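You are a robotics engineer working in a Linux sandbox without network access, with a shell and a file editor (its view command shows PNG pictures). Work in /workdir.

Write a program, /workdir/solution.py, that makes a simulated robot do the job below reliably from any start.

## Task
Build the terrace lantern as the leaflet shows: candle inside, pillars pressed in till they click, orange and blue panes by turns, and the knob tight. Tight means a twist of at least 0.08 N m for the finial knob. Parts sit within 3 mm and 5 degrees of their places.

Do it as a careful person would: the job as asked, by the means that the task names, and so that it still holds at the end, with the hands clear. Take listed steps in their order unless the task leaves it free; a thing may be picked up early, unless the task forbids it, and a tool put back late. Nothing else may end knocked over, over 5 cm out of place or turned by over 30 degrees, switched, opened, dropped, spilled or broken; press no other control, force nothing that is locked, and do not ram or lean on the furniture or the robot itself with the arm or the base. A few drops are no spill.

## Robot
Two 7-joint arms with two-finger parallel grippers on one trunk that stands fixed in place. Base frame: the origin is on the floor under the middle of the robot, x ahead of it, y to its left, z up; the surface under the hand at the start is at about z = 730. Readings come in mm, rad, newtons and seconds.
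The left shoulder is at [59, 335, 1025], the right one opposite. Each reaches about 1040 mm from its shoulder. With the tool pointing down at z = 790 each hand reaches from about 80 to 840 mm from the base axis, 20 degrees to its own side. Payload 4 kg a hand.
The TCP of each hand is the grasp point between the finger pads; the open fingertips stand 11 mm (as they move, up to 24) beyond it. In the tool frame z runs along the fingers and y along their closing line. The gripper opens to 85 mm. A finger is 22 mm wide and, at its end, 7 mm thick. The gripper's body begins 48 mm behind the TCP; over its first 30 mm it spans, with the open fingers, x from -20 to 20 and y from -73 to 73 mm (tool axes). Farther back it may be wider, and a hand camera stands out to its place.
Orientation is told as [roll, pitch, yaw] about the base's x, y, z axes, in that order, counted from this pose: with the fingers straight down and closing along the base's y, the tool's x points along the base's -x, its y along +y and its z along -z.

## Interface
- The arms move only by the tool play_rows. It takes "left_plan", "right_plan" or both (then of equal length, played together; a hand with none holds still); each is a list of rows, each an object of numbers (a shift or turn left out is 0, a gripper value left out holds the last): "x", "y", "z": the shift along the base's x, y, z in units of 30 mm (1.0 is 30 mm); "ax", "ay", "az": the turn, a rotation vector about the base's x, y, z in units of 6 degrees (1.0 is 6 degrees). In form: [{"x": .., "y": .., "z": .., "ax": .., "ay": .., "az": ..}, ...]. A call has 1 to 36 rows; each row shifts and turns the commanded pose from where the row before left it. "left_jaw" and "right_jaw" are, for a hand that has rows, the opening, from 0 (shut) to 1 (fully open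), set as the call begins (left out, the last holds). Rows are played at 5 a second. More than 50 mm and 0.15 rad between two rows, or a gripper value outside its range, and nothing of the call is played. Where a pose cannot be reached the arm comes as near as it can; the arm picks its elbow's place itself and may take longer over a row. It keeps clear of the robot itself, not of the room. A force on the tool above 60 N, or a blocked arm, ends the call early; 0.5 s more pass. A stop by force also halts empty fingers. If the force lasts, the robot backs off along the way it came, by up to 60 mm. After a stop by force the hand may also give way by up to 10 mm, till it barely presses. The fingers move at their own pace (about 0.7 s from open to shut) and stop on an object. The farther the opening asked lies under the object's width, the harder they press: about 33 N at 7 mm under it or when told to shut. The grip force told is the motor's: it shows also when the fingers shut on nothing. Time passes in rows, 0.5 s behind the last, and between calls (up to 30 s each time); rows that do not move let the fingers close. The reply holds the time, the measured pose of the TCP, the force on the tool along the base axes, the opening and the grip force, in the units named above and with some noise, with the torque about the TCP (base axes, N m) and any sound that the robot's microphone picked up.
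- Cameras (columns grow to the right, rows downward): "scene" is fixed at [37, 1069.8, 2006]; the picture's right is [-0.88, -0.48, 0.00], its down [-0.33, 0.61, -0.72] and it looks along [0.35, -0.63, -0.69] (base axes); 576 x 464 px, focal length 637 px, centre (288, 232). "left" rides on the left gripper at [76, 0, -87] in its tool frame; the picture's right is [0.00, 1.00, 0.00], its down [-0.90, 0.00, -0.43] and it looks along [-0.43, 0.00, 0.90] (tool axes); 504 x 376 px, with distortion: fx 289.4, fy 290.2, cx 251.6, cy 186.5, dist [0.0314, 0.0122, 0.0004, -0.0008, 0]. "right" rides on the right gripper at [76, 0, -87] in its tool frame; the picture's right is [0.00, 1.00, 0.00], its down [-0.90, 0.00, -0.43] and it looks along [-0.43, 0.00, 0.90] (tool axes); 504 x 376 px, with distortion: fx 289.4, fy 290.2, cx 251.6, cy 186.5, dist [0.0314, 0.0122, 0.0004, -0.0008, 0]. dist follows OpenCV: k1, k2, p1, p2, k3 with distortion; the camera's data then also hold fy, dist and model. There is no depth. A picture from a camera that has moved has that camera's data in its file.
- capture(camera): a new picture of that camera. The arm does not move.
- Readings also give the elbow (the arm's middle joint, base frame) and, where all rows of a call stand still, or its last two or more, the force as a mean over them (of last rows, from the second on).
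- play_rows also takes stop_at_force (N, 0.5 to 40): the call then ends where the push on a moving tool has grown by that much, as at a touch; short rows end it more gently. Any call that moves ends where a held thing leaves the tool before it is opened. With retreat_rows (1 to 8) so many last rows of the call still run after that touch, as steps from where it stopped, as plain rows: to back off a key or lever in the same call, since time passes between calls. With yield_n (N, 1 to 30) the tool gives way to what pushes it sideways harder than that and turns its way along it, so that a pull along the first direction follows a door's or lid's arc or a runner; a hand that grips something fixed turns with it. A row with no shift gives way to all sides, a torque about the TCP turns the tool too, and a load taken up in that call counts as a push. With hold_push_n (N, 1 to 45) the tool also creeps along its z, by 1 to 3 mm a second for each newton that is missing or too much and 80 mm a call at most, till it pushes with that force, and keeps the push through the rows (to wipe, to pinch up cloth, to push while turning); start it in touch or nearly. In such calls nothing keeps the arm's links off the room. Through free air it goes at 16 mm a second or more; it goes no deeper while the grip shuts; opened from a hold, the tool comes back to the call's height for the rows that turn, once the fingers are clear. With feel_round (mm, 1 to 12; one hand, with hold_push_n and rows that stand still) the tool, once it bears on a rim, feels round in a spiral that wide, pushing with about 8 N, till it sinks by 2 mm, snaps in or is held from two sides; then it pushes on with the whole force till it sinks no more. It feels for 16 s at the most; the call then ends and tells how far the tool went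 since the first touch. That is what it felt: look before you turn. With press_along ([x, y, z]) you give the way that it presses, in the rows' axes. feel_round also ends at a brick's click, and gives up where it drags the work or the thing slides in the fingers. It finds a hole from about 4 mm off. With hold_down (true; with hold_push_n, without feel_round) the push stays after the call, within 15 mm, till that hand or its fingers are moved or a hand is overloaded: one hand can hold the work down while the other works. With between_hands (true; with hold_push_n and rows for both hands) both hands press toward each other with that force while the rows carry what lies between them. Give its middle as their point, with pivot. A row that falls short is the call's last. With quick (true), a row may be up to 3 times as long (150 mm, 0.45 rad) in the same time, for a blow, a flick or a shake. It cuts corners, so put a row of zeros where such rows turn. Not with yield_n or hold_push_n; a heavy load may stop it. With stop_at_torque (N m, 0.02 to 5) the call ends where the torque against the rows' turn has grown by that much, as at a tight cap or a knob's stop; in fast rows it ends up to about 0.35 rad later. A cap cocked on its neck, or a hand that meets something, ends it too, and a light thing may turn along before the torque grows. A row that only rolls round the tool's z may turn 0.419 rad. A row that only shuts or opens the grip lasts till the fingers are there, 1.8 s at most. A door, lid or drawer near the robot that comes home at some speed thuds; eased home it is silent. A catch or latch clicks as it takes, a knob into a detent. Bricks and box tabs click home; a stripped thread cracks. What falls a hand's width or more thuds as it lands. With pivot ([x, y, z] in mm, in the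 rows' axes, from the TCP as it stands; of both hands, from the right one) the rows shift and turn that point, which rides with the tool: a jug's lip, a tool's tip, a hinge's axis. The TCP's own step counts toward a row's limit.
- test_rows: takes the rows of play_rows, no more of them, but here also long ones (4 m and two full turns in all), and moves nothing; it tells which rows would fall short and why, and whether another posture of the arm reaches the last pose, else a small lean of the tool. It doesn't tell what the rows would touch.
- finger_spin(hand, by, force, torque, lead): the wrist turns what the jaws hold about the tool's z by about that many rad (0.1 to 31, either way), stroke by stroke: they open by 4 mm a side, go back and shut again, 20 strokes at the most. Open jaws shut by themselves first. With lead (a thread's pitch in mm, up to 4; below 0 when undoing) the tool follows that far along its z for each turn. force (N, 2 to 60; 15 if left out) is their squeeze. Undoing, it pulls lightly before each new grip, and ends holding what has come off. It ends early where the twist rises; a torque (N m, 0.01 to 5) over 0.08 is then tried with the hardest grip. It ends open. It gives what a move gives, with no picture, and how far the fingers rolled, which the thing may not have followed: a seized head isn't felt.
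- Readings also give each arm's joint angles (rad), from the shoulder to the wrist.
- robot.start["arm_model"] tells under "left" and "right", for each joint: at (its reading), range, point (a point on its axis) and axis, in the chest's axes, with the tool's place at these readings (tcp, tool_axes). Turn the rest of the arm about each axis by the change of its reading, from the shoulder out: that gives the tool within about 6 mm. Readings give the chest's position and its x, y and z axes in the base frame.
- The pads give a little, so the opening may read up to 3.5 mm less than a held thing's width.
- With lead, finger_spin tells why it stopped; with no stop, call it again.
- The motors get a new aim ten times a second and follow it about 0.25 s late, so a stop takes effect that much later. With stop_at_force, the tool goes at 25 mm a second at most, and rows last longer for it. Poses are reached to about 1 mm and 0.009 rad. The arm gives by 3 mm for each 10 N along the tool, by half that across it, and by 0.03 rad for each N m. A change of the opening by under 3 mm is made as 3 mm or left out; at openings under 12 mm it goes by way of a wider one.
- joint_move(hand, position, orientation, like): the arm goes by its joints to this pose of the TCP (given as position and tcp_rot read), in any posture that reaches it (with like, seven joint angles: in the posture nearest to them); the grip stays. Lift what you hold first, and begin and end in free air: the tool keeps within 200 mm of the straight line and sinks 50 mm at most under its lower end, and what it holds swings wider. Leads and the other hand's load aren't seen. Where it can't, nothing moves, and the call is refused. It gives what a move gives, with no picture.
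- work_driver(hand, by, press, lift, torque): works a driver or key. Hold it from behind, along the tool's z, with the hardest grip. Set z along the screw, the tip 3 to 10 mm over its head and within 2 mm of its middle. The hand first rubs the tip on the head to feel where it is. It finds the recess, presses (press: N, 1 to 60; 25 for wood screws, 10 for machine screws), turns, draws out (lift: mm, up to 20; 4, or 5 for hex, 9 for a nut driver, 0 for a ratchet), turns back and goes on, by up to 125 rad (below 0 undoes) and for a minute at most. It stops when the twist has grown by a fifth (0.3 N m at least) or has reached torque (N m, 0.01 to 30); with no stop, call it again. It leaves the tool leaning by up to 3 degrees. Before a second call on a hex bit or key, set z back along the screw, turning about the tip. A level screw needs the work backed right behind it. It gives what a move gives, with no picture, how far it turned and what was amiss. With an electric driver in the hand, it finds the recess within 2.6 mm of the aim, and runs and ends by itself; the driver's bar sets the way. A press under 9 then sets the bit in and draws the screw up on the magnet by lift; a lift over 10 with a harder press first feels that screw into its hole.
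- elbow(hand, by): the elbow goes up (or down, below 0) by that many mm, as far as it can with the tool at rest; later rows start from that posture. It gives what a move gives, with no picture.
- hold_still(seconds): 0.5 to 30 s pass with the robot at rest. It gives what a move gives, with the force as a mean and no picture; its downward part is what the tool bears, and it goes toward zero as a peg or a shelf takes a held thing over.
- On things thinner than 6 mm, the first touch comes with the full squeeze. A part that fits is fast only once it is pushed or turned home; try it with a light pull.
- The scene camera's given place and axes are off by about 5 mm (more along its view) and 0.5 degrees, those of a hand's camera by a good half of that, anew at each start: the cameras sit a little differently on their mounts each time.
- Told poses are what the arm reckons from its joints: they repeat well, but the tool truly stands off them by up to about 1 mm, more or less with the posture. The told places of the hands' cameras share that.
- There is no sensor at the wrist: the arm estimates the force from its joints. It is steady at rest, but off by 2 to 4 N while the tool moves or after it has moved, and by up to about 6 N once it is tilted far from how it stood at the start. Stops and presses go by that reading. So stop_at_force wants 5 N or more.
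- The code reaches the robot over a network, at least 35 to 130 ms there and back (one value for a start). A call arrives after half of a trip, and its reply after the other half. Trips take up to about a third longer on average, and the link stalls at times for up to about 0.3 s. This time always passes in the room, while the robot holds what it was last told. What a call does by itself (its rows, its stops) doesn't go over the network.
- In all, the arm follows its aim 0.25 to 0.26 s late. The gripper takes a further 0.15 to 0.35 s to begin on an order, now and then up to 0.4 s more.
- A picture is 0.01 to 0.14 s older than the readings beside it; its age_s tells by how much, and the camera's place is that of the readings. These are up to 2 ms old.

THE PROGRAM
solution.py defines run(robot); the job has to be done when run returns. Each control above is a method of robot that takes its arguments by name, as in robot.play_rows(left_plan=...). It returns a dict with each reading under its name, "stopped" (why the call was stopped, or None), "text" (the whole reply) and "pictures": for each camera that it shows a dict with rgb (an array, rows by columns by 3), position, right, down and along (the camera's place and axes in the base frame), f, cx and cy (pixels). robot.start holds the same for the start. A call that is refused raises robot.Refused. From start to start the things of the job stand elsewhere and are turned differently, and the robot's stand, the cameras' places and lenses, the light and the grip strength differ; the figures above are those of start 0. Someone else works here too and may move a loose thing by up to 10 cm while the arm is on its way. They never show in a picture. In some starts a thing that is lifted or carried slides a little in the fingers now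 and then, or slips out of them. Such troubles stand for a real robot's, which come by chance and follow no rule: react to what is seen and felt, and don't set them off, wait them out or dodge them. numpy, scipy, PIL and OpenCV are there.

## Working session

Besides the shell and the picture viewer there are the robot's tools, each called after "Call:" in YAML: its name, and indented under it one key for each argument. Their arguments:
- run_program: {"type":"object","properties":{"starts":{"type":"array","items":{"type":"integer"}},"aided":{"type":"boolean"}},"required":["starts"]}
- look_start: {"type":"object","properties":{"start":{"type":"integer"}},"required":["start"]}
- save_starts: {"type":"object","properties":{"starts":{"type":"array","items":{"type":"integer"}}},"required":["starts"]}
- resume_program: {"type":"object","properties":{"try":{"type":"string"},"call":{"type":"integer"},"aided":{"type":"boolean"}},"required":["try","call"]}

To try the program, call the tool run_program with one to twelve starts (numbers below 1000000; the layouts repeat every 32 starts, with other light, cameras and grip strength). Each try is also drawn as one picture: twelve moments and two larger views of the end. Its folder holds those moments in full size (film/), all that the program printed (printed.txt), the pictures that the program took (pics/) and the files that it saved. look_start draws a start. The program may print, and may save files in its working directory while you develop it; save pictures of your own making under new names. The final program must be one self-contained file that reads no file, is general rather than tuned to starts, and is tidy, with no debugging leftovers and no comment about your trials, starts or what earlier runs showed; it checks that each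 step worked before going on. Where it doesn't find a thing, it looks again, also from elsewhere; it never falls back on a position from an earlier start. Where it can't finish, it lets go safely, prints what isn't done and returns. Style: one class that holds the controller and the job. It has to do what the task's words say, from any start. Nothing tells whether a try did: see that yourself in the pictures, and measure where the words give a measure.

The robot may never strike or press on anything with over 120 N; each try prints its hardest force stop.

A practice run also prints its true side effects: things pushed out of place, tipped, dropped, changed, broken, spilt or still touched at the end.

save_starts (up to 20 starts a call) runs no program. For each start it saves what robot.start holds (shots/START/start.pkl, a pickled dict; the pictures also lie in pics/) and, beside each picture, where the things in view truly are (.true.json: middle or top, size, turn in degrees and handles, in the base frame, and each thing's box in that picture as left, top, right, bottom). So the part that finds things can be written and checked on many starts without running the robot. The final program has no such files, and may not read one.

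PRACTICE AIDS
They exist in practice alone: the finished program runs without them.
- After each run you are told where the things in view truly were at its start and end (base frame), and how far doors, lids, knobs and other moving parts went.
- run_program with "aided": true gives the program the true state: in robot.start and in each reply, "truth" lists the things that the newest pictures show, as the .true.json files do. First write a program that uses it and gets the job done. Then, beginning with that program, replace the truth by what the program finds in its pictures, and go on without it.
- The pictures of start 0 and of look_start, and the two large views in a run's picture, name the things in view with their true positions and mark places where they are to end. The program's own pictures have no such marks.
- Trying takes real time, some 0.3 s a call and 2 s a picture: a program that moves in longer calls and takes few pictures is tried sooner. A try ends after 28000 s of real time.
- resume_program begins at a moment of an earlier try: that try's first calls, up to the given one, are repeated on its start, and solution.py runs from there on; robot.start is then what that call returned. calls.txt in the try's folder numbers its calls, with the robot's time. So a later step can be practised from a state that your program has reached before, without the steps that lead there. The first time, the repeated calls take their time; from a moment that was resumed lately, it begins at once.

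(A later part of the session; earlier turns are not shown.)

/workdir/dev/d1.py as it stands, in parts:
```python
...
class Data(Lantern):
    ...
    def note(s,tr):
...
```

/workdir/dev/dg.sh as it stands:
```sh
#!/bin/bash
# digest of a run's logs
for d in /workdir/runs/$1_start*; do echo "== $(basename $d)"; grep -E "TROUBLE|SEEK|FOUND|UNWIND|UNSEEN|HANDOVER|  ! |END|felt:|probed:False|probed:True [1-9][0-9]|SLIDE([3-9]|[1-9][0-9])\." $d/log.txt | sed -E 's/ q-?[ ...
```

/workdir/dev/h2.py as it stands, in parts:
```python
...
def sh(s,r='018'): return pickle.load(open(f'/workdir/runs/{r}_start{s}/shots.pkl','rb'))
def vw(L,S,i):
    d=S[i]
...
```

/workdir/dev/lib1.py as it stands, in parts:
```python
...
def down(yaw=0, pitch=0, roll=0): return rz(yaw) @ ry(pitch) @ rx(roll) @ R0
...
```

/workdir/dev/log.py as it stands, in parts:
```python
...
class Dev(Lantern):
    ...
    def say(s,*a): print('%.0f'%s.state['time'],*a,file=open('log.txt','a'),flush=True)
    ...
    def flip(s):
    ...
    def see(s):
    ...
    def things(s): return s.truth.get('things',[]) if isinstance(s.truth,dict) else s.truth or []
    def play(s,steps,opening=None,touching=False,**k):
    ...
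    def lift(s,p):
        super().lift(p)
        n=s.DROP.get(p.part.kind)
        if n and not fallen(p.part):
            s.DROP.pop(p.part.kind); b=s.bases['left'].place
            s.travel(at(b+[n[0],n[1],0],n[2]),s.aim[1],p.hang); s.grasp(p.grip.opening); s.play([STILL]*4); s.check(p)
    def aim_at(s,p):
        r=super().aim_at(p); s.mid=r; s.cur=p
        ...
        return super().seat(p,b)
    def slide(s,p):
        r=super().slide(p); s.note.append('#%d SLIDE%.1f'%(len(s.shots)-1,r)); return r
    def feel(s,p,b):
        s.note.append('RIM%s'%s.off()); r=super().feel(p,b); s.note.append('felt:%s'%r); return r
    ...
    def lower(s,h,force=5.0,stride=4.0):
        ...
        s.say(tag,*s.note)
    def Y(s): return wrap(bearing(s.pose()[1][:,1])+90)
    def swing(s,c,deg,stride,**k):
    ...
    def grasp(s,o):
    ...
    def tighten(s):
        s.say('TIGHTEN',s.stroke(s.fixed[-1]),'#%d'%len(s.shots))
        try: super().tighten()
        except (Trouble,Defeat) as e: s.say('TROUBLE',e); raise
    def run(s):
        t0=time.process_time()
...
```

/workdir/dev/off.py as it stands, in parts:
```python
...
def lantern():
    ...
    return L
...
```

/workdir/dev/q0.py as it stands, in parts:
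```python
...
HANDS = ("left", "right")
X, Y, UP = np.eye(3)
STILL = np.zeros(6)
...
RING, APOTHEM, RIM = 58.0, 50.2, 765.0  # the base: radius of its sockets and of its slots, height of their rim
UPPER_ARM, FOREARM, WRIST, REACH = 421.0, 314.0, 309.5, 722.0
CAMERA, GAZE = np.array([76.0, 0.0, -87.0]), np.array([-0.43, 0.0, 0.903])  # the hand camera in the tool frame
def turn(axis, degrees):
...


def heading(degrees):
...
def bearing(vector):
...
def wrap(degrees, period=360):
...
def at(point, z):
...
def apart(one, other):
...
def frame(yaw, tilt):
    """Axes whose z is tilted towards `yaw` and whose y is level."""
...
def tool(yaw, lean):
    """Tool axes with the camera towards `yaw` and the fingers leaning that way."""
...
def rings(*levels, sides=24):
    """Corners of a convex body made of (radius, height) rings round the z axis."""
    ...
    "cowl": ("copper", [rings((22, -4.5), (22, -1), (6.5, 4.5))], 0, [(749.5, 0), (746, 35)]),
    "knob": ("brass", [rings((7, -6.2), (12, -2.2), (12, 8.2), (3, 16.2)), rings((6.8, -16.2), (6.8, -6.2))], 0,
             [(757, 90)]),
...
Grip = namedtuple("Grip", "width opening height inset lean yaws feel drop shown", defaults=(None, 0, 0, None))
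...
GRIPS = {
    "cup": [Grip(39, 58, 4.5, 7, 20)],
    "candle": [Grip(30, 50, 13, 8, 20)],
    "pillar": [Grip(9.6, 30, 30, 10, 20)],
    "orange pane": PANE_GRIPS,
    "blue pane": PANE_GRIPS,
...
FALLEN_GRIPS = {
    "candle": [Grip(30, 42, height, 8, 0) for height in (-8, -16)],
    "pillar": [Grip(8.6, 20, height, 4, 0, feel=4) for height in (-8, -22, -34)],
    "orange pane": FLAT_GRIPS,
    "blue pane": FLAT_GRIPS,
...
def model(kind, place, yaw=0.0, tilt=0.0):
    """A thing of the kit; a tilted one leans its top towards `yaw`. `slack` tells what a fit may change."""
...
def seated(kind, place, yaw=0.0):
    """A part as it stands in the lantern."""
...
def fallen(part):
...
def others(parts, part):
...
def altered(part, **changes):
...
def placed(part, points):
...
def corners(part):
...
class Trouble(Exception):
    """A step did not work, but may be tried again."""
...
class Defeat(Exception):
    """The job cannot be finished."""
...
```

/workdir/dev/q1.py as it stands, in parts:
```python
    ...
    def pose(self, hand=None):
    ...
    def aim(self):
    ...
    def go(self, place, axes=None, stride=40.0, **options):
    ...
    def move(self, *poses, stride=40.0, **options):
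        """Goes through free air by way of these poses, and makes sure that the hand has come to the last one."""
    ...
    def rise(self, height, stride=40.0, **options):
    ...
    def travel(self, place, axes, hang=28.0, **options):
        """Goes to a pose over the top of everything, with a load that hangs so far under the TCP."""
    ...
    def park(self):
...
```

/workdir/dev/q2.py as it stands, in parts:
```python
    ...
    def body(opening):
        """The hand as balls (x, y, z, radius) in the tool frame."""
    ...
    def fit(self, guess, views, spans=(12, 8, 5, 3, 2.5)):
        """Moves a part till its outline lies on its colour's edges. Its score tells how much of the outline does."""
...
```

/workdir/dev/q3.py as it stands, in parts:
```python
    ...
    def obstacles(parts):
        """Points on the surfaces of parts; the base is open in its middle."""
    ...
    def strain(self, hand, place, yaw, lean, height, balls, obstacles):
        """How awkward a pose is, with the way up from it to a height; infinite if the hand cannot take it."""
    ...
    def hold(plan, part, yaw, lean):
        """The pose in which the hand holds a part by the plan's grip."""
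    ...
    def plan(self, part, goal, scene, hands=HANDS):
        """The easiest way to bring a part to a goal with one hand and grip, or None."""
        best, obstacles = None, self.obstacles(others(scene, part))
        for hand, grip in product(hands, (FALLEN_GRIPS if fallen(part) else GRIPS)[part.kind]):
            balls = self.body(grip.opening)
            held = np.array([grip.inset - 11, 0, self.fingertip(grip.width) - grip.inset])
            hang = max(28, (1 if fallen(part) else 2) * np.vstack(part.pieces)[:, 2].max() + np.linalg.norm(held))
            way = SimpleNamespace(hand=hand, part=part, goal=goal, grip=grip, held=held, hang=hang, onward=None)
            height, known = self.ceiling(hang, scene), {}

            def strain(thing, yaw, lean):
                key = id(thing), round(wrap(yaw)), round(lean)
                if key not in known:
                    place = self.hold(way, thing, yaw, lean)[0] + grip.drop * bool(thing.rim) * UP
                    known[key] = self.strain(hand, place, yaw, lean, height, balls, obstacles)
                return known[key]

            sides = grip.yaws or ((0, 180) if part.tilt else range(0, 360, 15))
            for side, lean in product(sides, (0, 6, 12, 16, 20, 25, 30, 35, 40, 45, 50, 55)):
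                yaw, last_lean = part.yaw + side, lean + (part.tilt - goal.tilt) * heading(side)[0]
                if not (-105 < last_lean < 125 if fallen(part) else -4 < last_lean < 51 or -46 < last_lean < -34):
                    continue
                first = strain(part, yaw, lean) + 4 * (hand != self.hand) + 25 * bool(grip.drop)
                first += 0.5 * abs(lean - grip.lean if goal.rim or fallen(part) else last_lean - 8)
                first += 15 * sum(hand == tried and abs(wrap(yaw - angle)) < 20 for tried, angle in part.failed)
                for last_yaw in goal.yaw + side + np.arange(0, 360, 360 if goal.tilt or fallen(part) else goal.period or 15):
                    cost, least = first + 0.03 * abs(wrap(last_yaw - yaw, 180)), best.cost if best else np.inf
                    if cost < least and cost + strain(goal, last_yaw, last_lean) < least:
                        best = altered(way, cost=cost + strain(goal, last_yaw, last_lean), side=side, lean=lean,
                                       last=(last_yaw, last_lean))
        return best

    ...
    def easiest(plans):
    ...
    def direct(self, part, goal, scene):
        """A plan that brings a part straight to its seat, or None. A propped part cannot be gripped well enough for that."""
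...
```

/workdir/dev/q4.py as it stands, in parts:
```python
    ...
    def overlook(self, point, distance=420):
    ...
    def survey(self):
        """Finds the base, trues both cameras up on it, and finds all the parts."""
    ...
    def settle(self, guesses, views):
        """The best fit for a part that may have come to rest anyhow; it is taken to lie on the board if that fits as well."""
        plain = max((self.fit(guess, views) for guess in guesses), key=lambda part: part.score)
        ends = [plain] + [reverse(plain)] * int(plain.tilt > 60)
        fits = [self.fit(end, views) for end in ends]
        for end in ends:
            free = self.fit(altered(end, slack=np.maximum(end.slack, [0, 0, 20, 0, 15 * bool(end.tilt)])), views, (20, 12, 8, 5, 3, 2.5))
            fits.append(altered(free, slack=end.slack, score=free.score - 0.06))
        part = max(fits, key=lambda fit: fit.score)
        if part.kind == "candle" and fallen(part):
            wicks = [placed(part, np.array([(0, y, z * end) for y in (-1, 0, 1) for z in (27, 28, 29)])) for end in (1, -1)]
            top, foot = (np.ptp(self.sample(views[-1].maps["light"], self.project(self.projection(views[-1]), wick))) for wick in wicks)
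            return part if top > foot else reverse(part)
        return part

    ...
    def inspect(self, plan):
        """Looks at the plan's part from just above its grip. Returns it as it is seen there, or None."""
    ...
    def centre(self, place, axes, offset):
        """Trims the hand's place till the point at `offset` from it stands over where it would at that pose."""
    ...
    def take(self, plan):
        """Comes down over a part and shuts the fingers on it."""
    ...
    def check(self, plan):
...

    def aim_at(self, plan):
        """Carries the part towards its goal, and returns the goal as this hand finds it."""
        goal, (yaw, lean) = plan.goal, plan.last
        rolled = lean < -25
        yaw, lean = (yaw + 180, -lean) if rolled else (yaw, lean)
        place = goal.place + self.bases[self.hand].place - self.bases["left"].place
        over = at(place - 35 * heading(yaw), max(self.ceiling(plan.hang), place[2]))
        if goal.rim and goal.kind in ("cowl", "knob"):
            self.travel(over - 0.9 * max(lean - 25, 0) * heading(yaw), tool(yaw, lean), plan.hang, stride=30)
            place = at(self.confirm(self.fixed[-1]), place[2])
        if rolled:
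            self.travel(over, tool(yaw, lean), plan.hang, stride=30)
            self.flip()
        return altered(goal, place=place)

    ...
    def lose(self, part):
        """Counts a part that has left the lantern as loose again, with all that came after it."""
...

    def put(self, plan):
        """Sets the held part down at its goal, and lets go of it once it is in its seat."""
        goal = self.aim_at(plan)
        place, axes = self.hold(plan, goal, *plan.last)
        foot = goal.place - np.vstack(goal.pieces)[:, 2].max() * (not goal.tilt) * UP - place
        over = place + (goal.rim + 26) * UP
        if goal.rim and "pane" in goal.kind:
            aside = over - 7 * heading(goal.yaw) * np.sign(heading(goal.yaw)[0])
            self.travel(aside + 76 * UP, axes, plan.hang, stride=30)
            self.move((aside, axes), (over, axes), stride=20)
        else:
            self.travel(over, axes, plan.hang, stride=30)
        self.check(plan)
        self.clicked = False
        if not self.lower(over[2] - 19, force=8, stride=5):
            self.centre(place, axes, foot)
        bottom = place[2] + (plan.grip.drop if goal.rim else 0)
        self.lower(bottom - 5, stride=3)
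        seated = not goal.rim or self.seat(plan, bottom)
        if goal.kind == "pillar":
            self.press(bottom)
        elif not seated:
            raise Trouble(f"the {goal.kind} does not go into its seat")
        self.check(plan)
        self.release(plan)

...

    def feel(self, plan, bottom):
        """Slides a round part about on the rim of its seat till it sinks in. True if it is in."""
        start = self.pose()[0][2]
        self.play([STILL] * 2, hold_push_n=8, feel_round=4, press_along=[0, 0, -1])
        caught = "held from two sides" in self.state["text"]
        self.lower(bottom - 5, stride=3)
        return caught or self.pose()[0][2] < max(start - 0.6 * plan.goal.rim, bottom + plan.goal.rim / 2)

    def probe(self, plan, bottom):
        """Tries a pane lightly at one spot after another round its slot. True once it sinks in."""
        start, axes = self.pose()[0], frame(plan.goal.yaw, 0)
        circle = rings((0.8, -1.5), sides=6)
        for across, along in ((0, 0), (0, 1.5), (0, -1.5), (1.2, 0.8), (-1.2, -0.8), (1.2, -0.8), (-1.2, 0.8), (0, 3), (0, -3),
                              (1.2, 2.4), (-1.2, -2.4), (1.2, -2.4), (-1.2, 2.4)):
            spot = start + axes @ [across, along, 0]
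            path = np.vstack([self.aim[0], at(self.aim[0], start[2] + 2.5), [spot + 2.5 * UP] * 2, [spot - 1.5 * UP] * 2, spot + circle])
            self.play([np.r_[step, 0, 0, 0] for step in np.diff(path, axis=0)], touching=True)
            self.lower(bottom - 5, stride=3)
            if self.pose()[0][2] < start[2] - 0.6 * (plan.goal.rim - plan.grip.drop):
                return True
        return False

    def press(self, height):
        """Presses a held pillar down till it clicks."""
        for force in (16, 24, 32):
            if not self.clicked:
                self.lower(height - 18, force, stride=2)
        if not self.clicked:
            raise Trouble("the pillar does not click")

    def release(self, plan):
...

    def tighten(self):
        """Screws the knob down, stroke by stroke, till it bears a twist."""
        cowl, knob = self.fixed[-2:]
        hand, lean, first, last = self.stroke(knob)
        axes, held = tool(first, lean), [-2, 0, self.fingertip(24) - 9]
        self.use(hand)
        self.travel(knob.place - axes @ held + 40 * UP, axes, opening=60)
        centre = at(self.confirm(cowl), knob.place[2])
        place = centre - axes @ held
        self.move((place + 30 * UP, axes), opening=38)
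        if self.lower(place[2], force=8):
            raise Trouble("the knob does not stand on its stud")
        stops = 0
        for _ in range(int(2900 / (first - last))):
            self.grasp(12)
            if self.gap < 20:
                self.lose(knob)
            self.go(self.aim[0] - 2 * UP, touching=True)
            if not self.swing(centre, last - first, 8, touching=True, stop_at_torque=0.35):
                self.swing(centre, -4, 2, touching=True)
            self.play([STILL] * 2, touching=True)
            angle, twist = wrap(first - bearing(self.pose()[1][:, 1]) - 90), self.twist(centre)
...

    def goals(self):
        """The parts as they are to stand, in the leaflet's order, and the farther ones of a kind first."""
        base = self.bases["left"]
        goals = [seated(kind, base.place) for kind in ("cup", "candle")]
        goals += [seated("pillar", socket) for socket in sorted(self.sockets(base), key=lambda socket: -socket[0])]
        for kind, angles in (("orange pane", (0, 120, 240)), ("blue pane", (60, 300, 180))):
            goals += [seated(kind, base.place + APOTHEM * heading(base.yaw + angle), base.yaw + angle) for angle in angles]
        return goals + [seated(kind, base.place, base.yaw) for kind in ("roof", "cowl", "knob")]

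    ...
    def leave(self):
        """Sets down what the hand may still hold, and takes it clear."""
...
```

View /workdir/v/a.png

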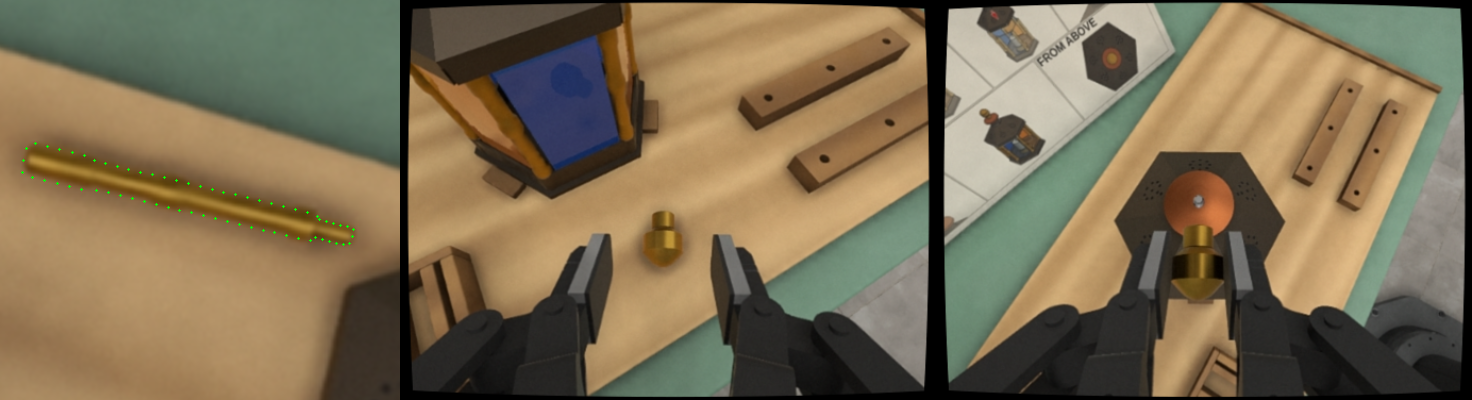

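```bash
cd /workdir/runs && grep -h -E "thud|left the tool|TROUBLE" 018_*/log.txt | sed -E 's/ q-?[0-9.,-]+//g; s/ held\[[^]]*\]//' | cut -c1-170 | head -24; cd ../dev; cat > k4.py <<'EOF'
from h2 import *
L=lantern()
for r,s,i in (('020',1,54),('020',100,56),('020',101,57),('020',109,60),('022',135,61)):
    S=sh(s,r); v=vw(L,S,i); P,R=v.pose
    lean=np.degrees(np.arccos(-R[2,2])); yaw=bearing(R[:,2])
    pl=45 if s==101 else 50
    held=np.array([-3,0,23.6-8]); tilt=90+pl-lean
    g=model('knob',np.zeros(3),yaw+180,tilt); g.place=P+R@held-placed(g,3*UP); g.slack=np.array([5,5,5,0,10.])
    f=L.fit(g,[v]); d=(f.place-g.place)@frame(g.yaw,g.tilt)
    g.slack=np.array([5,5,5,0,0.]); f2=L.fit(g,[v]); d2=(f2.place-g.place)@frame(g.yaw,g.tilt)
    print(s,round(lean),d.round(1),round(f.tilt-g.tilt,1),round(f.score,2),d2.round(1))
EOF
python k4.py
```

```text
417 TROUBLE oran l1/20>-30/20 #36 d[-3.1  1.9] s0.88 gap2.8/20N true[([3.8, -1.4, 0.2], 1)] RIM[-1.5 -1.  16.5] felt:False the orange pane does not go into its seat
429 TROUBLE oran l0/20>-30/20 #38 d[ 6.5 -0.5] s0.94 gap0.0/20N the orange pane is not in the fingers
438 TROUBLE oran l0/20>-30/20 #40 d[ 2.8 -0.3] s0.97 gap0.0/19N the orange pane is not in the fingers
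450 TROUBLE oran l0/20>-30/20 #41 d[-0.1  0.1] s0.97 gap0.0/20N the orange pane is not in the fingers
459 TROUBLE oran l0/20>-30/20 #42 d[-0.1 -0.2] s0.97 gap0.0/21N the orange pane is not in the fingers
467 TROUBLE oran l0/20>-30/20 #43 d[-0.1  0.2] s0.96 gap0.0/20N the orange pane is not in the fingers
133 TROUBLE cup r31/20>30/20 #18 d[ 0.4 -1.3] s0.80 gap38.8/38N true[([-1.1, -0.3, -1.8], 3)] RIM[0.4 0.3 2.8] felt:False the cup does not go into its seat
181 TROUBLE cup r31/20>30/20 #20 d[-1.4 -1.5] s0.79 gap38.5/37N true[([-1.1, -0.2, -1.7], 3)] RIM[0.4 0.3 2.6] felt:False the cup does not go into its seat
259     ! r [599.6 -17.7 896.8] ['heard: thud', 'stopped in row 5 (right hand): the held thing left the tool; the commanded pose is now the measured one']
259 TROUBLE ~knob r-3/6>150/6 #26 d[-0.2 -0. ] s1.00 gap12.0/0N the knob is not in the fingers
567 TROUBLE blue l0/25>-30/25 #45 d[-0.6  0.4] s0.97 gap2.8/33N true[([-1.4, -3.2, -14.1], 4)] RIM[ 0.2  0.4 14.6] felt:False the blue pane does not go into its seat
675 TROUBLE blue l0/40>30/40 #58 d[-0.9  0.6] s0.99 gap2.8/33N true[([-1.8, 2.2, -17.6], 4)] RIM[-0.6 -0.6 18.4] felt:False the blue pane does not go into its seat
710 TROUBLE blue l-0/40>30/40 the blue pane is not to be seen
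755 TROUBLE blueE l-1/45>-60/45 the blue pane is not to be seen
410 TROUBLE oran l2/20>30/20 #40 d[-4.7  1.7] s0.96 gap2.9/17N true[([5.1, 2.5, -0.3], 0)] RIM[-0.6 -1.3 16.3] felt:False the orange pane does not go into its seat
460 TROUBLE oran l-1/20>30/20 #42 d[4.8 0.4] s0.90 gap2.9/17N true[([0.8, -0.6, 0.1], 0)] RIM[ 0.3 -0.5 15.6] felt:False the orange pane does not go into its seat
709 TROUBLE knob l-30/50>120/-40 #59 d[-1.1  1.1] s0.98 gap23.6/21N under[0.4 1.1] true[([1.8, -1.4, -3.4], 0)] RIM[-0.1 -0.3  2.7] felt:False the knob does not go into i
740 TROUBLE knob l-18/45>180/-45 #64 d[-0.5  1.4] s0.87 gap23.6/22N the cowl does not show on the lantern
765 TROUBLE knob l-19/45>180/-45 #66 d[0.2 0.1] s0.88 gap23.6/22N the cowl does not show on the lantern
788 TROUBLE knob l-18/45>180/-45 #68 d[0.6 0.9] s0.87 gap23.6/22N the cowl does not show on the lantern
815 TROUBLE knob l-17/45>180/-45 #70 d[0.2 0.5] s0.88 gap23.6/22N the cowl does not show on the lantern
842 TROUBLE knob l-16/45>180/-45 #72 d[0.1 0.2] s0.86 gap23.6/22N the cowl does not show on the lantern
408     ! r [630.2   8.3 971.4] ['stopped in row 7 (right hand): the held thing left the tool; the commanded pose is now the measured one']
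410 TROUBLE oran r0/25>-30/25 #38 d[-0.3  2.7] s0.87 gap2.9/29N the orange pane has slipped out of the fingers
1 40 [ 2.5  0.3 -0.2] 6.2 0.84 [ 1.8  0.3 -0.6]
100 40 [ 4.   0.5 -0.5] 6.0 0.8 [ 2.4  0.5 -1.2]
101 45 [ 4.1  0.7 -0.8] 1.1 0.85 [ 4.   0.7 -0.8]
109 40 [ 4.3 -0.5  0.8] -9.9 0.89 [ 2.  -0.5  0.2]
135 40 [14.  -0.4  2.2] -8.3 0.81 [11.1 -0.4  1.5]
```

```bash
cd /workdir/dev && cat > x3.py <<'EOF'

def run(robot):
    s=Dev(robot); rng=np.random.default_rng(int(s.state['left_position'][0]*10))
    for s.hand in reversed(HANDS):
        s.flip()
        if s.hand=='right': s.park()
    s.survey(); goals=s.goals(); out=[]
    hs=iter([22,16,10,4,12,-4])
    for g in goals[2:14]:
        if g.kind=='pillar': GRIPS['pillar']=[Grip(9,30,next(hs),10,20)]
        p=s.easiest(s.direct(x,g,s.loose+s.fixed) for x in s.loose if x.kind==g.kind)
        if not p: s.say('no plan',g.kind,GRIPS['pillar'][0].height); continue
        try:
            seen=s.inspect(p); s.loose=others(s.loose,p.part)
            if not seen: s.say('unseen'); continue
            p.part=seen; s.take(p); gap=s.gap; z=s.aim[0][2]; h=rng.uniform(35,135)
            s.rise(z+25,stride=6); s.rise(z+h,stride=22); s.grasp(p.grip.width+4); s.play([STILL]*8); s.rise(960)
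            before=s.things(); s.overlook(seen.place-60*X); 
            old={tuple(np.round(t['centre'])) for t in out}; out=out+list(s.things())
            new=[(t['name'][:6],np.round(np.array(t['centre'])-at(seen.place,0)).astype(int).tolist(),t['yaw'],t['tilt']) for t in s.things() if tuple(np.round(t['centre'])) not in old and (t['tilt']>2 or apart(t['centre'],seen.place)<12) and ('pane' in t['name'] or 'pillar' in t['name'])]
            s.say(g.kind[:6],p.grip.height,'gap%.1f'%gap,'from',(seen.place-s.bases['left'].place)[:2].round(),'h%.0f'%h,'#%d'%(len(s.shots)-1),new)
        except Trouble as e: s.say('trouble',e); s.grasp(40); s.rise(960)
    s.leave(); pickle.dump(s.shots,open('shots.pkl','wb'))
EOF
cat q0.py q1.py q2.py q3.py q4.py log.py x3.py > ../solution.py
```

```text
(no output)
```

Call:
run_program:
  starts: [1,109]
  aided: true

```text
start 1: the program ran to its end; ended at 295 s after 198 calls; force stops 0; side effects: none; picture: runs/023_start1/film.png
truly, at the start (base frame, mm): candle cup middle [699.0, 190.0, 756.0], turned -90.0 degrees; candle middle [699.0, 265.0, 770.0], turned -90.0 degrees; orange glass pane middle [589.0, 280.0, 797.0], turned 0.0 degrees; blue glass pane middle [589.0, 204.0, 797.0], turned 0.0 degrees; orange glass pane middle [589.0, 242.0, 797.0], turned 0.0 degrees; blue glass pane middle [589.0, 166.0, 797.0], turned 0.0 degrees; orange glass pane middle [589.0, 128.0, 797.0], turned 0.0 degrees; blue glass pane middle [589.0, 90.0, 797.0], turned 0.0 degrees; lantern roof middle [734.0, -225.0, 786.0], turned -90.0 degrees; copper cowl middle [521.0, -99.0, 749.0], turned 0.0 degrees; lantern pillar middle [564.0, -145.0, 799.0], turned -90.0 degrees; lantern pillar middle [564.0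, -205.0, 799.0], turned -90.0 degrees; lantern pillar middle [564.0, -265.0, 799.0], turned -90.0 degrees; lantern pillar middle [624.0, -145.0, 799.0], turned -90.0 degrees; lantern pillar middle [624.0, -205.0, 799.0], turned -90.0 degrees; lantern pillar middle [624.0, -265.0, 799.0], turned -90.0 degrees
truly, at the end (base frame, mm): candle cup middle [699.0, 190.0, 756.0], turned -90.0 degrees; candle middle [699.0, 265.0, 770.0], turned -90.0 degrees; orange glass pane middle [583.0, 348.0, 745.0], turned 0.0 degrees; blue glass pane middle [589.0, 204.0, 797.0], turned 0.0 degrees; orange glass pane middle [589.0, 242.0, 797.0], turned 0.0 degrees; blue glass pane middle [589.0, 167.0, 797.0], turned 0.0 degrees; orange glass pane middle [590.0, 149.0, 811.0], turned 0.0 degrees; blue glass pane middle [589.0, 90.0, 797.0], turned 0.0 degrees; lantern roof middle [734.0, -225.0, 786.0], turned -90.0 degrees; copper cowl middle [521.0, -99.0, 749.0], turned 0.0 degrees; lantern pillar middle [575.0, -98.0, 769.0], turned 158.0 degrees; lantern pillar middle [564.0, -205.0, 799.0], turned -45.0 degrees; lantern pillar middle [564.0, -265.0, 799.0], turned -75.0 degrees; lantern pillar middle [624.0, -145.0, 799.0], turned -91.0 degrees; lantern pillar middle [624.0, -206.0, 799.0], turned -91.0 degrees; lantern pillar middle [624.0, -266.0, 799.0], turned -85.0 degrees

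start 109: the program ran to its end; ended at 313 s after 204 calls; force stops 0; side effects: none; picture: runs/023_start109/film.png
truly, at the start (base frame, mm): candle cup middle [559.0, 332.0, 751.0], turned 10.0 degrees; candle middle [749.0, 315.0, 770.0], turned -90.0 degrees; orange glass pane middle [639.0, 330.0, 797.0], turned 0.0 degrees; blue glass pane middle [639.0, 254.0, 797.0], turned 0.0 degrees; orange glass pane middle [639.0, 292.0, 797.0], turned 0.0 degrees; blue glass pane middle [639.0, 216.0, 797.0], turned 0.0 degrees; orange glass pane middle [639.0, 178.0, 797.0], turned 0.0 degrees; blue glass pane middle [639.0, 140.0, 797.0], turned 0.0 degrees; lantern roof middle [778.0, -214.0, 786.0], turned -157.0 degrees; copper cowl middle [749.0, 165.0, 749.0], turned -90.0 degrees; lantern pillar middle [614.0, -95.0, 799.0], turned -90.0 degrees; lantern pillar middle [614.0, -155.0, 799.0], turned -90.0 degrees; lantern pillar middle [614.0, -215.0, 799.0], turned -90.0 degrees; lantern pillar middle [674.0, -95.0, 799.0], turned -90.0 degrees; lantern pillar middle [674.0, -155.0, 799.0], turned -90.0 degrees; lantern pillar middle [674.0, -215.0, 799.0], turned -90.0 degrees
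truly, at the end (base frame, mm): candle cup middle [558.0, 332.0, 750.0], turned 11.0 degrees; candle middle [749.0, 315.0, 770.0], turned -90.0 degrees; orange glass pane middle [639.0, 330.0, 797.0], turned 0.0 degrees; blue glass pane middle [639.0, 253.0, 797.0], turned 0.0 degrees; orange glass pane middle [639.0, 271.0, 811.0], turned 0.0 degrees; blue glass pane middle [638.0, 216.0, 797.0], turned 0.0 degrees; orange glass pane middle [574.0, 180.0, 775.0], turned 180.0 degrees; blue glass pane middle [640.0, 140.0, 797.0], turned 0.0 degrees; lantern roof middle [779.0, -214.0, 786.0], turned -158.0 degrees; copper cowl middle [749.0, 165.0, 749.0], turned -90.0 degrees; lantern pillar middle [614.0, -155.0, 799.0], turned -90.0 degrees; lantern pillar middle [614.0, -215.0, 799.0], turned -99.0 degrees
```

```bash
cd /workdir/runs && for s in 1 109; do grep -v -E "base|found|thud" 023_start$s/log.txt | cut -c1-220; done
```

```text
86 pillar 22 gap9.6 from [ -70. -195.] h120 #17 [('lanter', [1, -1, 799], -91.0, 0)]
104 pillar 16 gap9.6 from [ -70. -135.] h95 #19 []
126 pillar 10 gap10.0 from [ -70. -254.] h84 #21 [('lanter', [0, -1, 799], -85.0, 0)]
147 pillar 4 gap9.6 from [-130. -255.] h53 #23 []
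166 pillar 12 gap9.6 from [-130. -135.] h89 #25 [('lanter', [11, 47, 769], 158.0, 85)]
186 pillar -4 gap9.6 from [-130. -195.] h90 #27 []
204 orange 39 gap3.2 from [-105.  137.] h88 #29 [('orange', [2, 22, 811], 0.0, 24)]
224 orange 39 gap2.8 from [-104.  252.] h95 #31 []
248 orange 39 gap2.8 from [-105.  290.] h84 #33 [('orange', [-5, 69, 745], 0.0, 105)]
265 blue p 39 gap2.8 from [-105.  100.] h132 #35 []
271 unseen
290 blue p 39 gap2.8 from [-105.  214.] h63 #38 []
88 pillar 22 gap10.0 from [ -69. -135.] h92 #17 [('lanter', [71, 53, 750], 74.0, 90)]
109 pillar 16 gap10.0 from [ -69. -194.] h93 #19 []
130 pillar 10 gap10.0 from [-129. -135.] h93 #21 []
149 pillar 4 gap9.6 from [-129. -194.] h97 #23 []
166 pillar 12 gap9.6 from [-129. -254.] h91 #25 []
193 pillar -4 gap9.6 from [ -68. -256.] h36 #27 []
210 orange 50.5 gap45.6 from [-103.  138.] h42 #29 [('orange', [-65, 1, 775], 180.0, 119)]
231 orange 39 gap2.9 from [-104.  290.] h37 #31 []
251 orange 39 gap3.1 from [-105.  252.] h101 #33 [('orange', [2, -14, 813], 0.0, 15)]
271 blue p 39 gap2.9 from [-105.  100.] h98 #35 [('blue g', [3, -1, 797], 0.0, 0)]
294 blue p 39 gap2.9 from [-103.  175.] h100 #37 [('blue g', [-1, 0, 797], 0.0, 0)]
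305 trouble the blue pane is not in the fingers
```

```bash
cd /workdir/dev && cp q*.py old/ && python - <<'EOF'
p='q0.py'; t=open(p).read()
t=t.replace("rings((7, -6.2), (12, -2.2), (12, 8.2), (3, 16.2))","rings((7, -6.2), (11.8, -2.2), (11.8, 8.2), (3, 16.2))")
t=t.replace('"pillar": [Grip(9.6, 30, 30, 10, 20)],','"pillar": [Grip(9.6, 30, 14, 10, 20)],')
t=t.replace('''    "candle": [Grip(30, 42, height, 8, 0) for height in (-8, -16)],
    "pillar": [Grip(8.6, 20, height, 4, 0, feel=4) for height in (-8, -22, -34)],
''','''    "candle": [Grip(30, 42 + 0.6 * skew, height, 8, 0, (skew, -skew, 180 + skew, 180 - skew))
               for height, skew in product((-8, -16), (0, 20))],
    "pillar": [Grip(9.6, 22 + 0.7 * skew, height, 4, 0, (skew, -skew, 180 + skew, 180 - skew), feel=4)
               for height, skew in product((-8, -22, -34), (0, 25, 50))],
''')
open(p,'w').write(t)
p='q3.py'; t=open(p).read()
a=t.index("                yaw, last_lean = part.yaw + side"); b=t.index("                    cost, least =")
t=t[:a]+'''                yaw, skew = part.yaw + side, wrap(side, 180) * fallen(part)
                last_lean = lean + (part.tilt - goal.tilt) * heading(side - skew)[0]
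                if not (-105 < last_lean < 125 if fallen(part) else -4 < last_lean < 51 or -46 < last_lean < -34):
                    continue
                if skew and obstacles.query(point + (corners(part) - point) @ turn(UP, -skew))[0].min() < 3:
                    continue
                first = strain(part, yaw, lean) + 4 * (hand != self.hand) + 25 * bool(grip.drop) + 0.2 * abs(skew)
                first += 0.5 * abs(lean - grip.lean if goal.rim or fallen(part) else last_lean - 8)
                first += 15 * sum(hand == tried and abs(wrap(yaw - angle)) < 20 for tried, angle in part.failed)
                for last_yaw in goal.yaw + side - skew + np.arange(0, 360, 360 if goal.tilt or fallen(part) else goal.period or 15):
'''+t[b:]
t=t.replace("            balls = self.body(grip.opening)\n            held =","            balls, point = self.body(grip.opening), placed(part, grip.height * UP)\n            held =")
open(p,'w').write(t)
EOF
cat > k5.py <<'EOF'
from h2 import *
L=lantern()
for r,s,i,pl in (('020',1,56,(693,-10)),('020',100,58,(694,-60)),('020',101,60,(694,40)),('020',109,63,(744,40)),('022',130,0,(694,-10)),('022',135,0,(744,40)),('022',136,0,(744,90))):
    S=sh(s,r); out=[]
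    if not i: i=max(k for k,d in enumerate(S) if abs(d['gap']-60)<2 and d['pose'][0][2]>980)
    for k in [i]+list(range(i+1,len(S),4))+[len(S)-1]:
        if s==100 and k>i: break
        v=vw(L,S,k); g=seated('knob',pl); g.slack[2]=10; f=L.fit(g,[v]); out.append('%.1f(%.1f)'%(f.place[2],f.score))
    print(s,*out)
EOF
python k5.py; python k4.py; python g11.py q $(seq 0 31) 2>&1 | tail -n 34 | cut -c1-150
```

```text
1 939.6(0.9) 937.6(0.9) 935.7(0.8) 934.0(0.8) 933.0(0.8) 930.8(0.8) 931.3(0.9) 931.3(0.9)
100 937.8(0.8)
101 936.8(0.8) 932.6(0.3) 934.7(0.5) 932.8(0.4) 932.9(0.5) 930.6(0.5) 927.5(0.6) 928.5(0.6)
109 940.3(1.0) 938.5(0.9) 936.9(0.9) 936.3(1.0) 934.6(0.9) 934.4(1.0) 933.0(1.0) 932.7(1.0) 932.4(0.9) 932.1(0.9) 932.5(1.0)
130 939.2(1.0) 936.2(0.8) 934.8(0.9) 932.2(0.9) 932.0(0.8) 930.5(0.9) 929.4(0.9) 929.1(0.9)
135 940.7(1.0) 937.9(1.0) 936.2(0.9) 935.6(0.9) 934.2(0.9) 933.5(0.9) 932.5(0.9) 931.6(1.0) 932.1(0.9) 932.0(0.9)
136 940.5(1.0) 937.9(0.8) 935.5(0.9) 934.3(0.9) 932.6(0.9) 931.4(0.9) 931.1(0.9) 930.4(0.9)
1 40 [ 2.3  0.3 -0.3] 6.1 0.82 [ 1.5  0.3 -0.6]
100 40 [ 3.5  0.5 -0.5] 6.8 0.79 [ 2.1  0.5 -1.2]
101 45 [ 4.   0.7 -0.8] 1.5 0.86 [ 3.9  0.7 -0.8]
109 40 [ 3.8 -0.4  0.8] -9.8 0.85 [ 2.1 -0.5  0.3]
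135 40 [13.9 -0.4  2.2] -8.7 0.83 [10.9 -0.4  1.5]
0 7s ora:r0/45>90(39) 1
1 6s ora:r0/45>90(39) 0
2 6s ora:r0/45>90(39) 0
3 8s ora:l0/35>-90(29) 1
4 9s ora:r0/40>90(31) ~kno:l-20/16>-120(23) 2
5 7s ora:l0/40>-90(30) 2
6 6s ora:r0/45>90(39) 1
7 6s oraE:l-90/30>0(47) 1
8 6s oraE:l-90/25>0(44) 0
9 8s oraE:l-90/30>0(47) 1
10 8s ora:l0/40>-90(29) 1
11 8s ora:r0/45>90(39) 2
12 6s oraE:r90/30>0(43) 0
13 8s oraE:l-90/30>0(47) 2
14 8s oraE:l-90/25>0(44) 2
15 7s ora:l0/40>-90(29) 1
16 6s oraE:l-90/30>0(47) 1
17 8s oraE:l90/25>0(40) 1
18 6s ora:r0/40>90(31) 0
19 6s oraE:r90/30>0(43) 1
20 7s oraE:l-90/35>0(50) blu:l0/45>-90(30) 1
21 6s ora:l0/35>-90(29) 0
22 7s ora:r0/45>90(39) 1
23 6s ora:l0/40>-90(29) 1
24 7s ora:r0/45>90(39) 1
25 8s oraE:l-90/30>0(47) 1
26 7s oraE:r90/30>0(43) 1
27 7s ora:r0/40>90(31) 1
28 8s oraE:r90/30>0(43) 1
29 8s ora:r0/45>90(39) 2
30 8s oraE:l90/25>0(40) 1
31 8s oraE:l-90/25>0(44) 1
```

```bash
cd /workdir/dev && python - <<'EOF'
p='q0.py'; t=open(p).read()
t=t.replace("[rings((7, -6.2), (11.8, -2.2), (11.8, 8.2), (3, 16.2)), rings((6.8, -16.2), (6.8, -6.2))]","[rings((7, -6), (11.6, -2.1), (11.6, 8), (2.8, 15.9)), rings((6.6, -15.9), (6.6, -6))]")
open(p,'w').write(t)
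p='q4.py'; t=open(p).read()
a=t.index('    def put('); b=t.index('    def feel(')
t=t[:a]+'''    def approach(self, plan, goal):
        """Brings the held part over its goal, and returns the pose in which the hand will set it down."""
        place, axes = self.hold(plan, goal, *plan.last)
        over = place + (goal.rim + 26) * UP
        if goal.rim and "pane" in goal.kind:
            aside = over - 7 * heading(goal.yaw) * np.sign(heading(goal.yaw)[0])
            self.travel(aside + 76 * UP, axes, plan.hang, stride=30)
            self.move((aside, axes), (over, axes), stride=20)
        else:
            self.travel(over, axes, plan.hang, stride=30)
        self.check(plan)
        return place, axes

    def put(self, plan):
        """Sets the held part down at its goal, and lets go of it once it is in its seat."""
        goal = self.aim_at(plan)
        place, axes = self.approach(plan, goal)
        if goal.rim and goal.kind == "knob":
            slide = self.slide(plan, sideways=6)
            if np.linalg.norm(slide) > 2:
                plan.held, place = plan.held + slide @ axes, place - slide
                self.move((self.aim[0] - slide, axes))
        self.clicked = False
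        if not self.lower(place[2] + goal.rim + 7, force=8, stride=5):
            self.centre(place, axes, goal.place - np.vstack(goal.pieces)[:, 2].max() * (not goal.tilt) * UP - place)
        bottom = place[2] + (plan.grip.drop if goal.rim else 0)
        self.lower(bottom - 6, stride=3)
        seated = not goal.rim or self.seat(plan, bottom)
        if goal.kind == "pillar":
            self.press(bottom)
        elif not seated:
            raise Trouble(f"the {goal.kind} does not go into its seat")
        self.check(plan)
        self.release(plan)

    def seat(self, plan, bottom):
        """True if a part that has been lowered till it bears is in its seat, or can be felt into it."""
        height, margin = self.pose()[0][2], (plan.goal.rim - plan.grip.drop) / 2
        if height > bottom + margin and not plan.grip.drop:
            bottom += np.clip(-self.slide(plan)[2], 0, 40)
        elif height < bottom - 4 and not plan.grip.drop:
            return False
        if height < bottom + margin:
            return True
        return self.probe(plan, bottom) if "pane" in plan.goal.kind else self.feel(plan, bottom)

    def slide(self, plan, sideways=0.6):
        """Sees how far the held part has slid in the fingers."""
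        place, axes = self.pose()
        part = altered(plan.goal, place=place + axes @ plan.held - plan.grip.height * UP, pieces=plan.grip.shown or plan.goal.pieces,
                       slack=np.array([sideways, sideways, 12, 0, 0]))
        return self.fit(part, [self.see()], (22, 12, 6, 3, 2.5)).place - part.place

'''+t[b:]
a=t.index('    def probe('); b=t.index('    def press(')
t=t[:a]+'''    def probe(self, plan, bottom):
        """Draws a pane lightly across its slot, at one place after another. True once it sinks in."""
        start, axes = self.pose()[0], frame(plan.goal.yaw, 0)
        sweep = np.outer([0, 0.7, 1.4, 2.1, 0.7, 0, -0.7, -1.4, -2.1, -0.7, 0], axes[:, 0]) - 1.5 * UP
        for along in (0, 1.5, -1.5, 3, -3, 0.7, -0.7, 2.2, -2.2, 4.5, -4.5, 0, 6, -6):
            spot = start + along * axes[:, 1]
            path = np.vstack([self.aim[0], at(self.aim[0], start[2] + 2.5), [spot + 2.5 * UP] * 2, spot + sweep])
            self.play([np.r_[step, 0, 0, 0] for step in np.diff(path, axis=0)], touching=True)
            self.lower(bottom - 6, stride=3)
            if self.pose()[0][2] < start[2] - 0.6 * (plan.goal.rim - plan.grip.drop):
                return True
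        return False

'''+t[b:]
t=t.replace("        self.lower(bottom - 5, stride=3)\n        return caught","        self.lower(bottom - 6, stride=3)\n        return caught")
a=t.index('        stops = 0\n'); b=t.index('    def goals(')
t=t[:a]+'''        bearings = []
        for stroke in range(int(THREAD / (first - last)) + 28):
            bearings.append(self.wind(knob, centre, first - last))
            if stroke * (first - last) > THREAD and sum(bearings[-5:]) >= 4:
                return
            self.move((place, axes))
        raise Defeat("the knob does not get tight")

    def wind(self, knob, centre, degrees):
        """Turns the knob by one stroke and comes back. True if it bore a twist."""
        self.grasp(12)
        if self.gap < 20:
            self.lose(knob)
        start = bearing(self.aim[1][:, 1])
        self.go(self.aim[0] - 2 * UP, touching=True)
        self.swing(centre, -degrees, 8, touching=True, stop_at_torque=0.35)
        stopped = bool(self.state["stopped"])
        self.play([STILL], touching=True)
        twist = self.twist(centre)
        self.grasp(38)
        twist -= self.twist(centre)
        angle = wrap(start - bearing(self.aim[1][:, 1]))
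        if angle > 20:
            self.swing(centre, angle, 20, quick=True)
        return stopped or twist > 0.18

'''+t[b:]
t=t.replace("score=free.score - 0.06))","score=free.score - (0.06 if end.tilt else 0.25)))")
open(p,'w').write(t)
p='q0.py'; t=open(p).read()
t=t.replace("UPPER_ARM, FOREARM","THREAD = 6 * 360                        # how far the knob turns on its stud\nUPPER_ARM, FOREARM",1)
open(p,'w').write(t)
p='log.py'; t=open(p).read()
a=t.index('    def Y(s)'); b=t.index('    def tighten(')
t=t[:a]+'''    def wind(s,k,c,d):
        r=super().wind(k,c,d); s.winds+='#' if r else '.'; return r
'''+t[b:]
t=t.replace("        s.say('TIGHTEN',s.stroke(s.fixed[-1]),'#%d'%len(s.shots))\n        try: super().tighten()\n        except (Trouble,Defeat) as e: s.say('TROUBLE',e); raise\n","        s.winds=''; h,l,a,b=s.stroke(s.fixed[-1]); n=len(s.shots)\n        try: super().tighten()\n        except (Trouble,Defeat) as e: s.say('TROUBLE',e); raise\n        finally: s.say('TIGHTEN',h,l,round(a-b),'#%d'%n,s.winds)\n")
t=t.replace("""    def slide(s,p):
        r=super().slide(p); s.note.append('#%d SLIDE%.1f'%(len(s.shots)-1,r)); return r
""","""    def slide(s,p,sideways=0.6):
        r=super().slide(p,sideways); s.note.append('#%d SLIDE%.1f'%(len(s.shots)-1,-r[2]) if sideways<1 else '#%d KNOB%s'%(len(s.shots)-1,(r@frame(p.last[0],0)).round(1))); return r
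""")
a=t.index("        n=s.DROP.get"); b=t.index("    def aim_at(")
t=t[:a]+'''        n=s.DROP.get(p.part.kind)
        if n and not fallen(p.part):
            n=n.pop(0); b=s.bases['left'].place; s.note.append('INJECT')
            s.travel(at(b+[n[0],n[1],0],n[2]),tool(wrap(p.part.yaw+p.side)+n[3],p.lean),p.hang); s.grasp(p.grip.opening); s.play([STILL]*4); s.check(p)
'''+t[b:]
open(p,'w').write(t)
EOF
sed -i 's/|END|felt/|END|TIGHTEN|KNOB|felt/' dg.sh; python k4.py; sed -n 1,40p h7.py
```

```text
1 40 [-0.1  0.2 -0.6] 5.9 0.82 [-0.8  0.2 -0.9]
100 40 [ 0.9  0.5 -0.9] 7.0 0.79 [ 0.2  0.5 -1.3]
101 45 [ 1.6  0.7 -0.4] -3.5 0.84 [ 1.4  0.7 -0.4]
109 40 [ 1.5 -0.5  0.5] -9.9 0.85 [-0.6 -0.6  0. ]
135 40 [11.3 -0.3  2. ] -9.0 0.83 [ 8.7 -0.3  1.3]
from g11 import *
rng=np.random.default_rng(1); res={}
for n in range(45):
    s=int(rng.integers(32)); L=world(s); G=L.goals(); kind=['pillar','orange pane','candle'][n%3]; k={'pillar':int(rng.integers(2,8)),'orange pane':int(rng.integers(8,14)),'candle':1}[kind]; kind=G[k].kind
    for g in G[:k+1]:
        p=next(p for p in L.loose if p.kind==g.kind); L.loose=others(L.loose,p)
    L.fixed+=G[:k]; ob=L.obstacles(L.loose+L.fixed); b=L.bases['left'].place
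    while 1:
        p=model(kind,at(b+[rng.uniform(-150,60),rng.uniform(-200,250),0],KIT[kind][3][-1][0]),rng.uniform(0,360),90)
        if ob.query(L.obstacles([p]).data)[0].min()>1.5 and apart(p.place,b)>70: break
    L.loose.append(p); t=time.time(); pl=L.relay(p,G[k],L.loose+L.fixed)
    print(s,k,(p.place-b)[:2].round().astype(int),int(wrap(p.yaw)),(tag(pl)+' '+tag(pl.onward)) if pl else 'NONE '+kind+' room %.0f'%ob.query(L.obstacles([p]).data)[0].min(),'%.0fs'%(time.time()-t))
```

```bash
cd /workdir/dev && cat > x4.py <<'EOF'

class Drop(Dev):
    def goals(s):
        g=super().goals(); return g[:2]+[g[2],g[5],g[7],g[9],g[13],g[12]]
    def early_move(s,*a): return None
    def tighten(s): pass
    def build(s,goals):
        s.DROP={'candle':[(20,-110,800,0)],'pillar':[(30,-115,845,0),(-110,10,845,0),(40,110,845,0)],'orange pane':[(-110,0,868,30)],'blue pane':[(0,-125,868,-20),(10,120,868,0)]}
        for g in goals:
            if g.kind!='cup' and s.DROP[g.kind]:
                k=s.DROP; s.DROP={g.kind:[k[g.kind].pop(0)]}
            else: k=None
            try: super().build([g])
            except (Trouble,Defeat) as e:
                s.say('TROUBLE GIVEUP',g.kind,e); s.leave()
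                s.loose=[altered(p,kind='junk') if fallen(p) else p for p in s.loose]
            if k: s.DROP=k
def run(robot):
    Drop(robot).run()
EOF
cat q0.py q1.py q2.py q3.py q4.py log.py x4.py > ../solution.py; python -m py_compile ../solution.py
```

```text
(no output)
```

Call:
run_program:
  starts: [1,136]
  aided: true

```text
start 1: the program ran to its end; ended at 736 s after 485 calls; force stops 0; side effects: none; picture: runs/024_start1/film.png
truly, at the start (base frame, mm): candle cup middle [699.0, 190.0, 756.0], turned -90.0 degrees; candle middle [699.0, 265.0, 770.0], turned -90.0 degrees; orange glass pane middle [589.0, 280.0, 797.0], turned 0.0 degrees; blue glass pane middle [589.0, 204.0, 797.0], turned 0.0 degrees; orange glass pane middle [589.0, 242.0, 797.0], turned 0.0 degrees; blue glass pane middle [589.0, 166.0, 797.0], turned 0.0 degrees; orange glass pane middle [589.0, 128.0, 797.0], turned 0.0 degrees; blue glass pane middle [589.0, 90.0, 797.0], turned 0.0 degrees; lantern roof middle [734.0, -225.0, 786.0], turned -90.0 degrees; copper cowl middle [521.0, -99.0, 749.0], turned 0.0 degrees; lantern pillar middle [564.0, -145.0, 799.0], turned -90.0 degrees; lantern pillar middle [564.0, -205.0, 799.0], turned -90.0 degrees; lantern pillar middle [564.0, -265.0, 799.0], turned -90.0 degrees; lantern pillar middle [624.0, -145.0, 799.0], turned -90.0 degrees; lantern pillar middle [624.0, -205.0, 799.0], turned -90.0 degrees; lantern pillar middle [624.0, -265.0, 799.0], turned -90.0 degrees
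truly, at the end (base frame, mm): candle cup middle [694.0, -11.0, 760.0], turned -75.0 degrees; candle middle [694.0, -11.0, 778.0], turned -92.0 degrees; orange glass pane middle [589.0, 280.0, 797.0], turned 0.0 degrees; blue glass pane middle [589.0, 204.0, 797.0], turned 0.0 degrees; orange glass pane middle [589.0, 242.0, 797.0], turned 0.0 degrees; blue glass pane middle [652.0, 110.0, 781.0], turned 0.0 degrees; orange glass pane middle [589.0, -9.0, 797.0], turned 30.0 degrees; blue glass pane middle [698.0, -137.0, 797.0], turned -20.0 degrees; lantern roof middle [734.0, -225.0, 786.0], turned -90.0 degrees; copper cowl middle [521.0, -99.0, 749.0], turned 0.0 degrees; lantern pillar middle [564.0, -145.0, 799.0], turned -90.0 degrees; lantern pillar middle [564.0, -205.0, 799.0], turned -90.0 degrees; lantern pillar middle [564.0, -265.0, 799.0], turned -90.0 degrees; lantern pillar middle [694.0, 47.0, 804.0], turned -75.0 degrees; lantern pillar middle [624.0, -265.0, 799.0], turned -90.0 degrees; finial knob middle [591.0, -49.0, 757.0], turned -166.0 degrees

start 136: the program ran to its end; ended at 638 s after 409 calls; force stops 0; side effects: none; picture: runs/024_start136/film.png
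truly, at the start (base frame, mm): candle cup middle [571.0, 251.0, 756.0], turned -35.0 degrees; candle middle [826.0, 395.0, 770.0], turned -69.0 degrees; orange glass pane middle [639.0, 380.0, 797.0], turned 0.0 degrees; blue glass pane middle [639.0, 304.0, 797.0], turned 0.0 degrees; orange glass pane middle [639.0, 342.0, 797.0], turned 0.0 degrees; blue glass pane middle [639.0, 266.0, 797.0], turned 0.0 degrees; orange glass pane middle [639.0, 228.0, 797.0], turned 0.0 degrees; blue glass pane middle [639.0, 190.0, 797.0], turned 0.0 degrees; lantern roof middle [795.0, -127.0, 786.0], turned 2.0 degrees; copper cowl middle [749.0, 215.0, 749.0], turned -90.0 degrees; lantern pillar middle [614.0, -45.0, 799.0], turned -90.0 degrees; lantern pillar middle [614.0, -105.0, 799.0], turned -90.0 degrees; lantern pillar middle [614.0, -165.0, 799.0], turned -90.0 degrees; lantern pillar middle [674.0, -45.0, 799.0], turned -90.0 degrees; lantern pillar middle [674.0, -105.0, 799.0], turned -90.0 degrees; lantern pillar middle [674.0, -165.0, 799.0], turned -90.0 degrees
truly, at the end (base frame, mm): candle cup middle [744.0, 90.0, 760.0], turned -18.0 degrees; candle middle [744.0, 90.0, 778.0], turned -68.0 degrees; orange glass pane middle [636.0, 92.0, 797.0], turned 30.0 degrees; blue glass pane middle [835.0, 173.0, 746.0], turned 67.0 degrees; orange glass pane middle [639.0, 342.0, 797.0], turned 0.0 degrees; blue glass pane middle [769.0, 47.0, 801.0], turned 30.0 degrees; orange glass pane middle [639.0, 228.0, 797.0], turned 0.0 degrees; blue glass pane middle [749.0, -38.0, 797.0], turned -20.0 degrees; lantern roof middle [795.0, -127.0, 786.0], turned 2.0 degrees; copper cowl middle [749.0, 215.0, 749.0], turned -90.0 degrees; lantern pillar middle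 [725.0, 166.0, 750.0], turned -98.0 degrees; lantern pillar middle [693.0, 61.0, 804.0], turned -90.0 degrees; lantern pillar middle [614.0, -165.0, 799.0], turned -90.0 degrees; lantern pillar middle [777.0, -27.0, 796.0], turned -91.0 degrees; lantern pillar middle [744.0, 32.0, 804.0], turned 37.0 degrees; lantern pillar middle [674.0, -165.0, 799.0], turned -90.0 degrees
```

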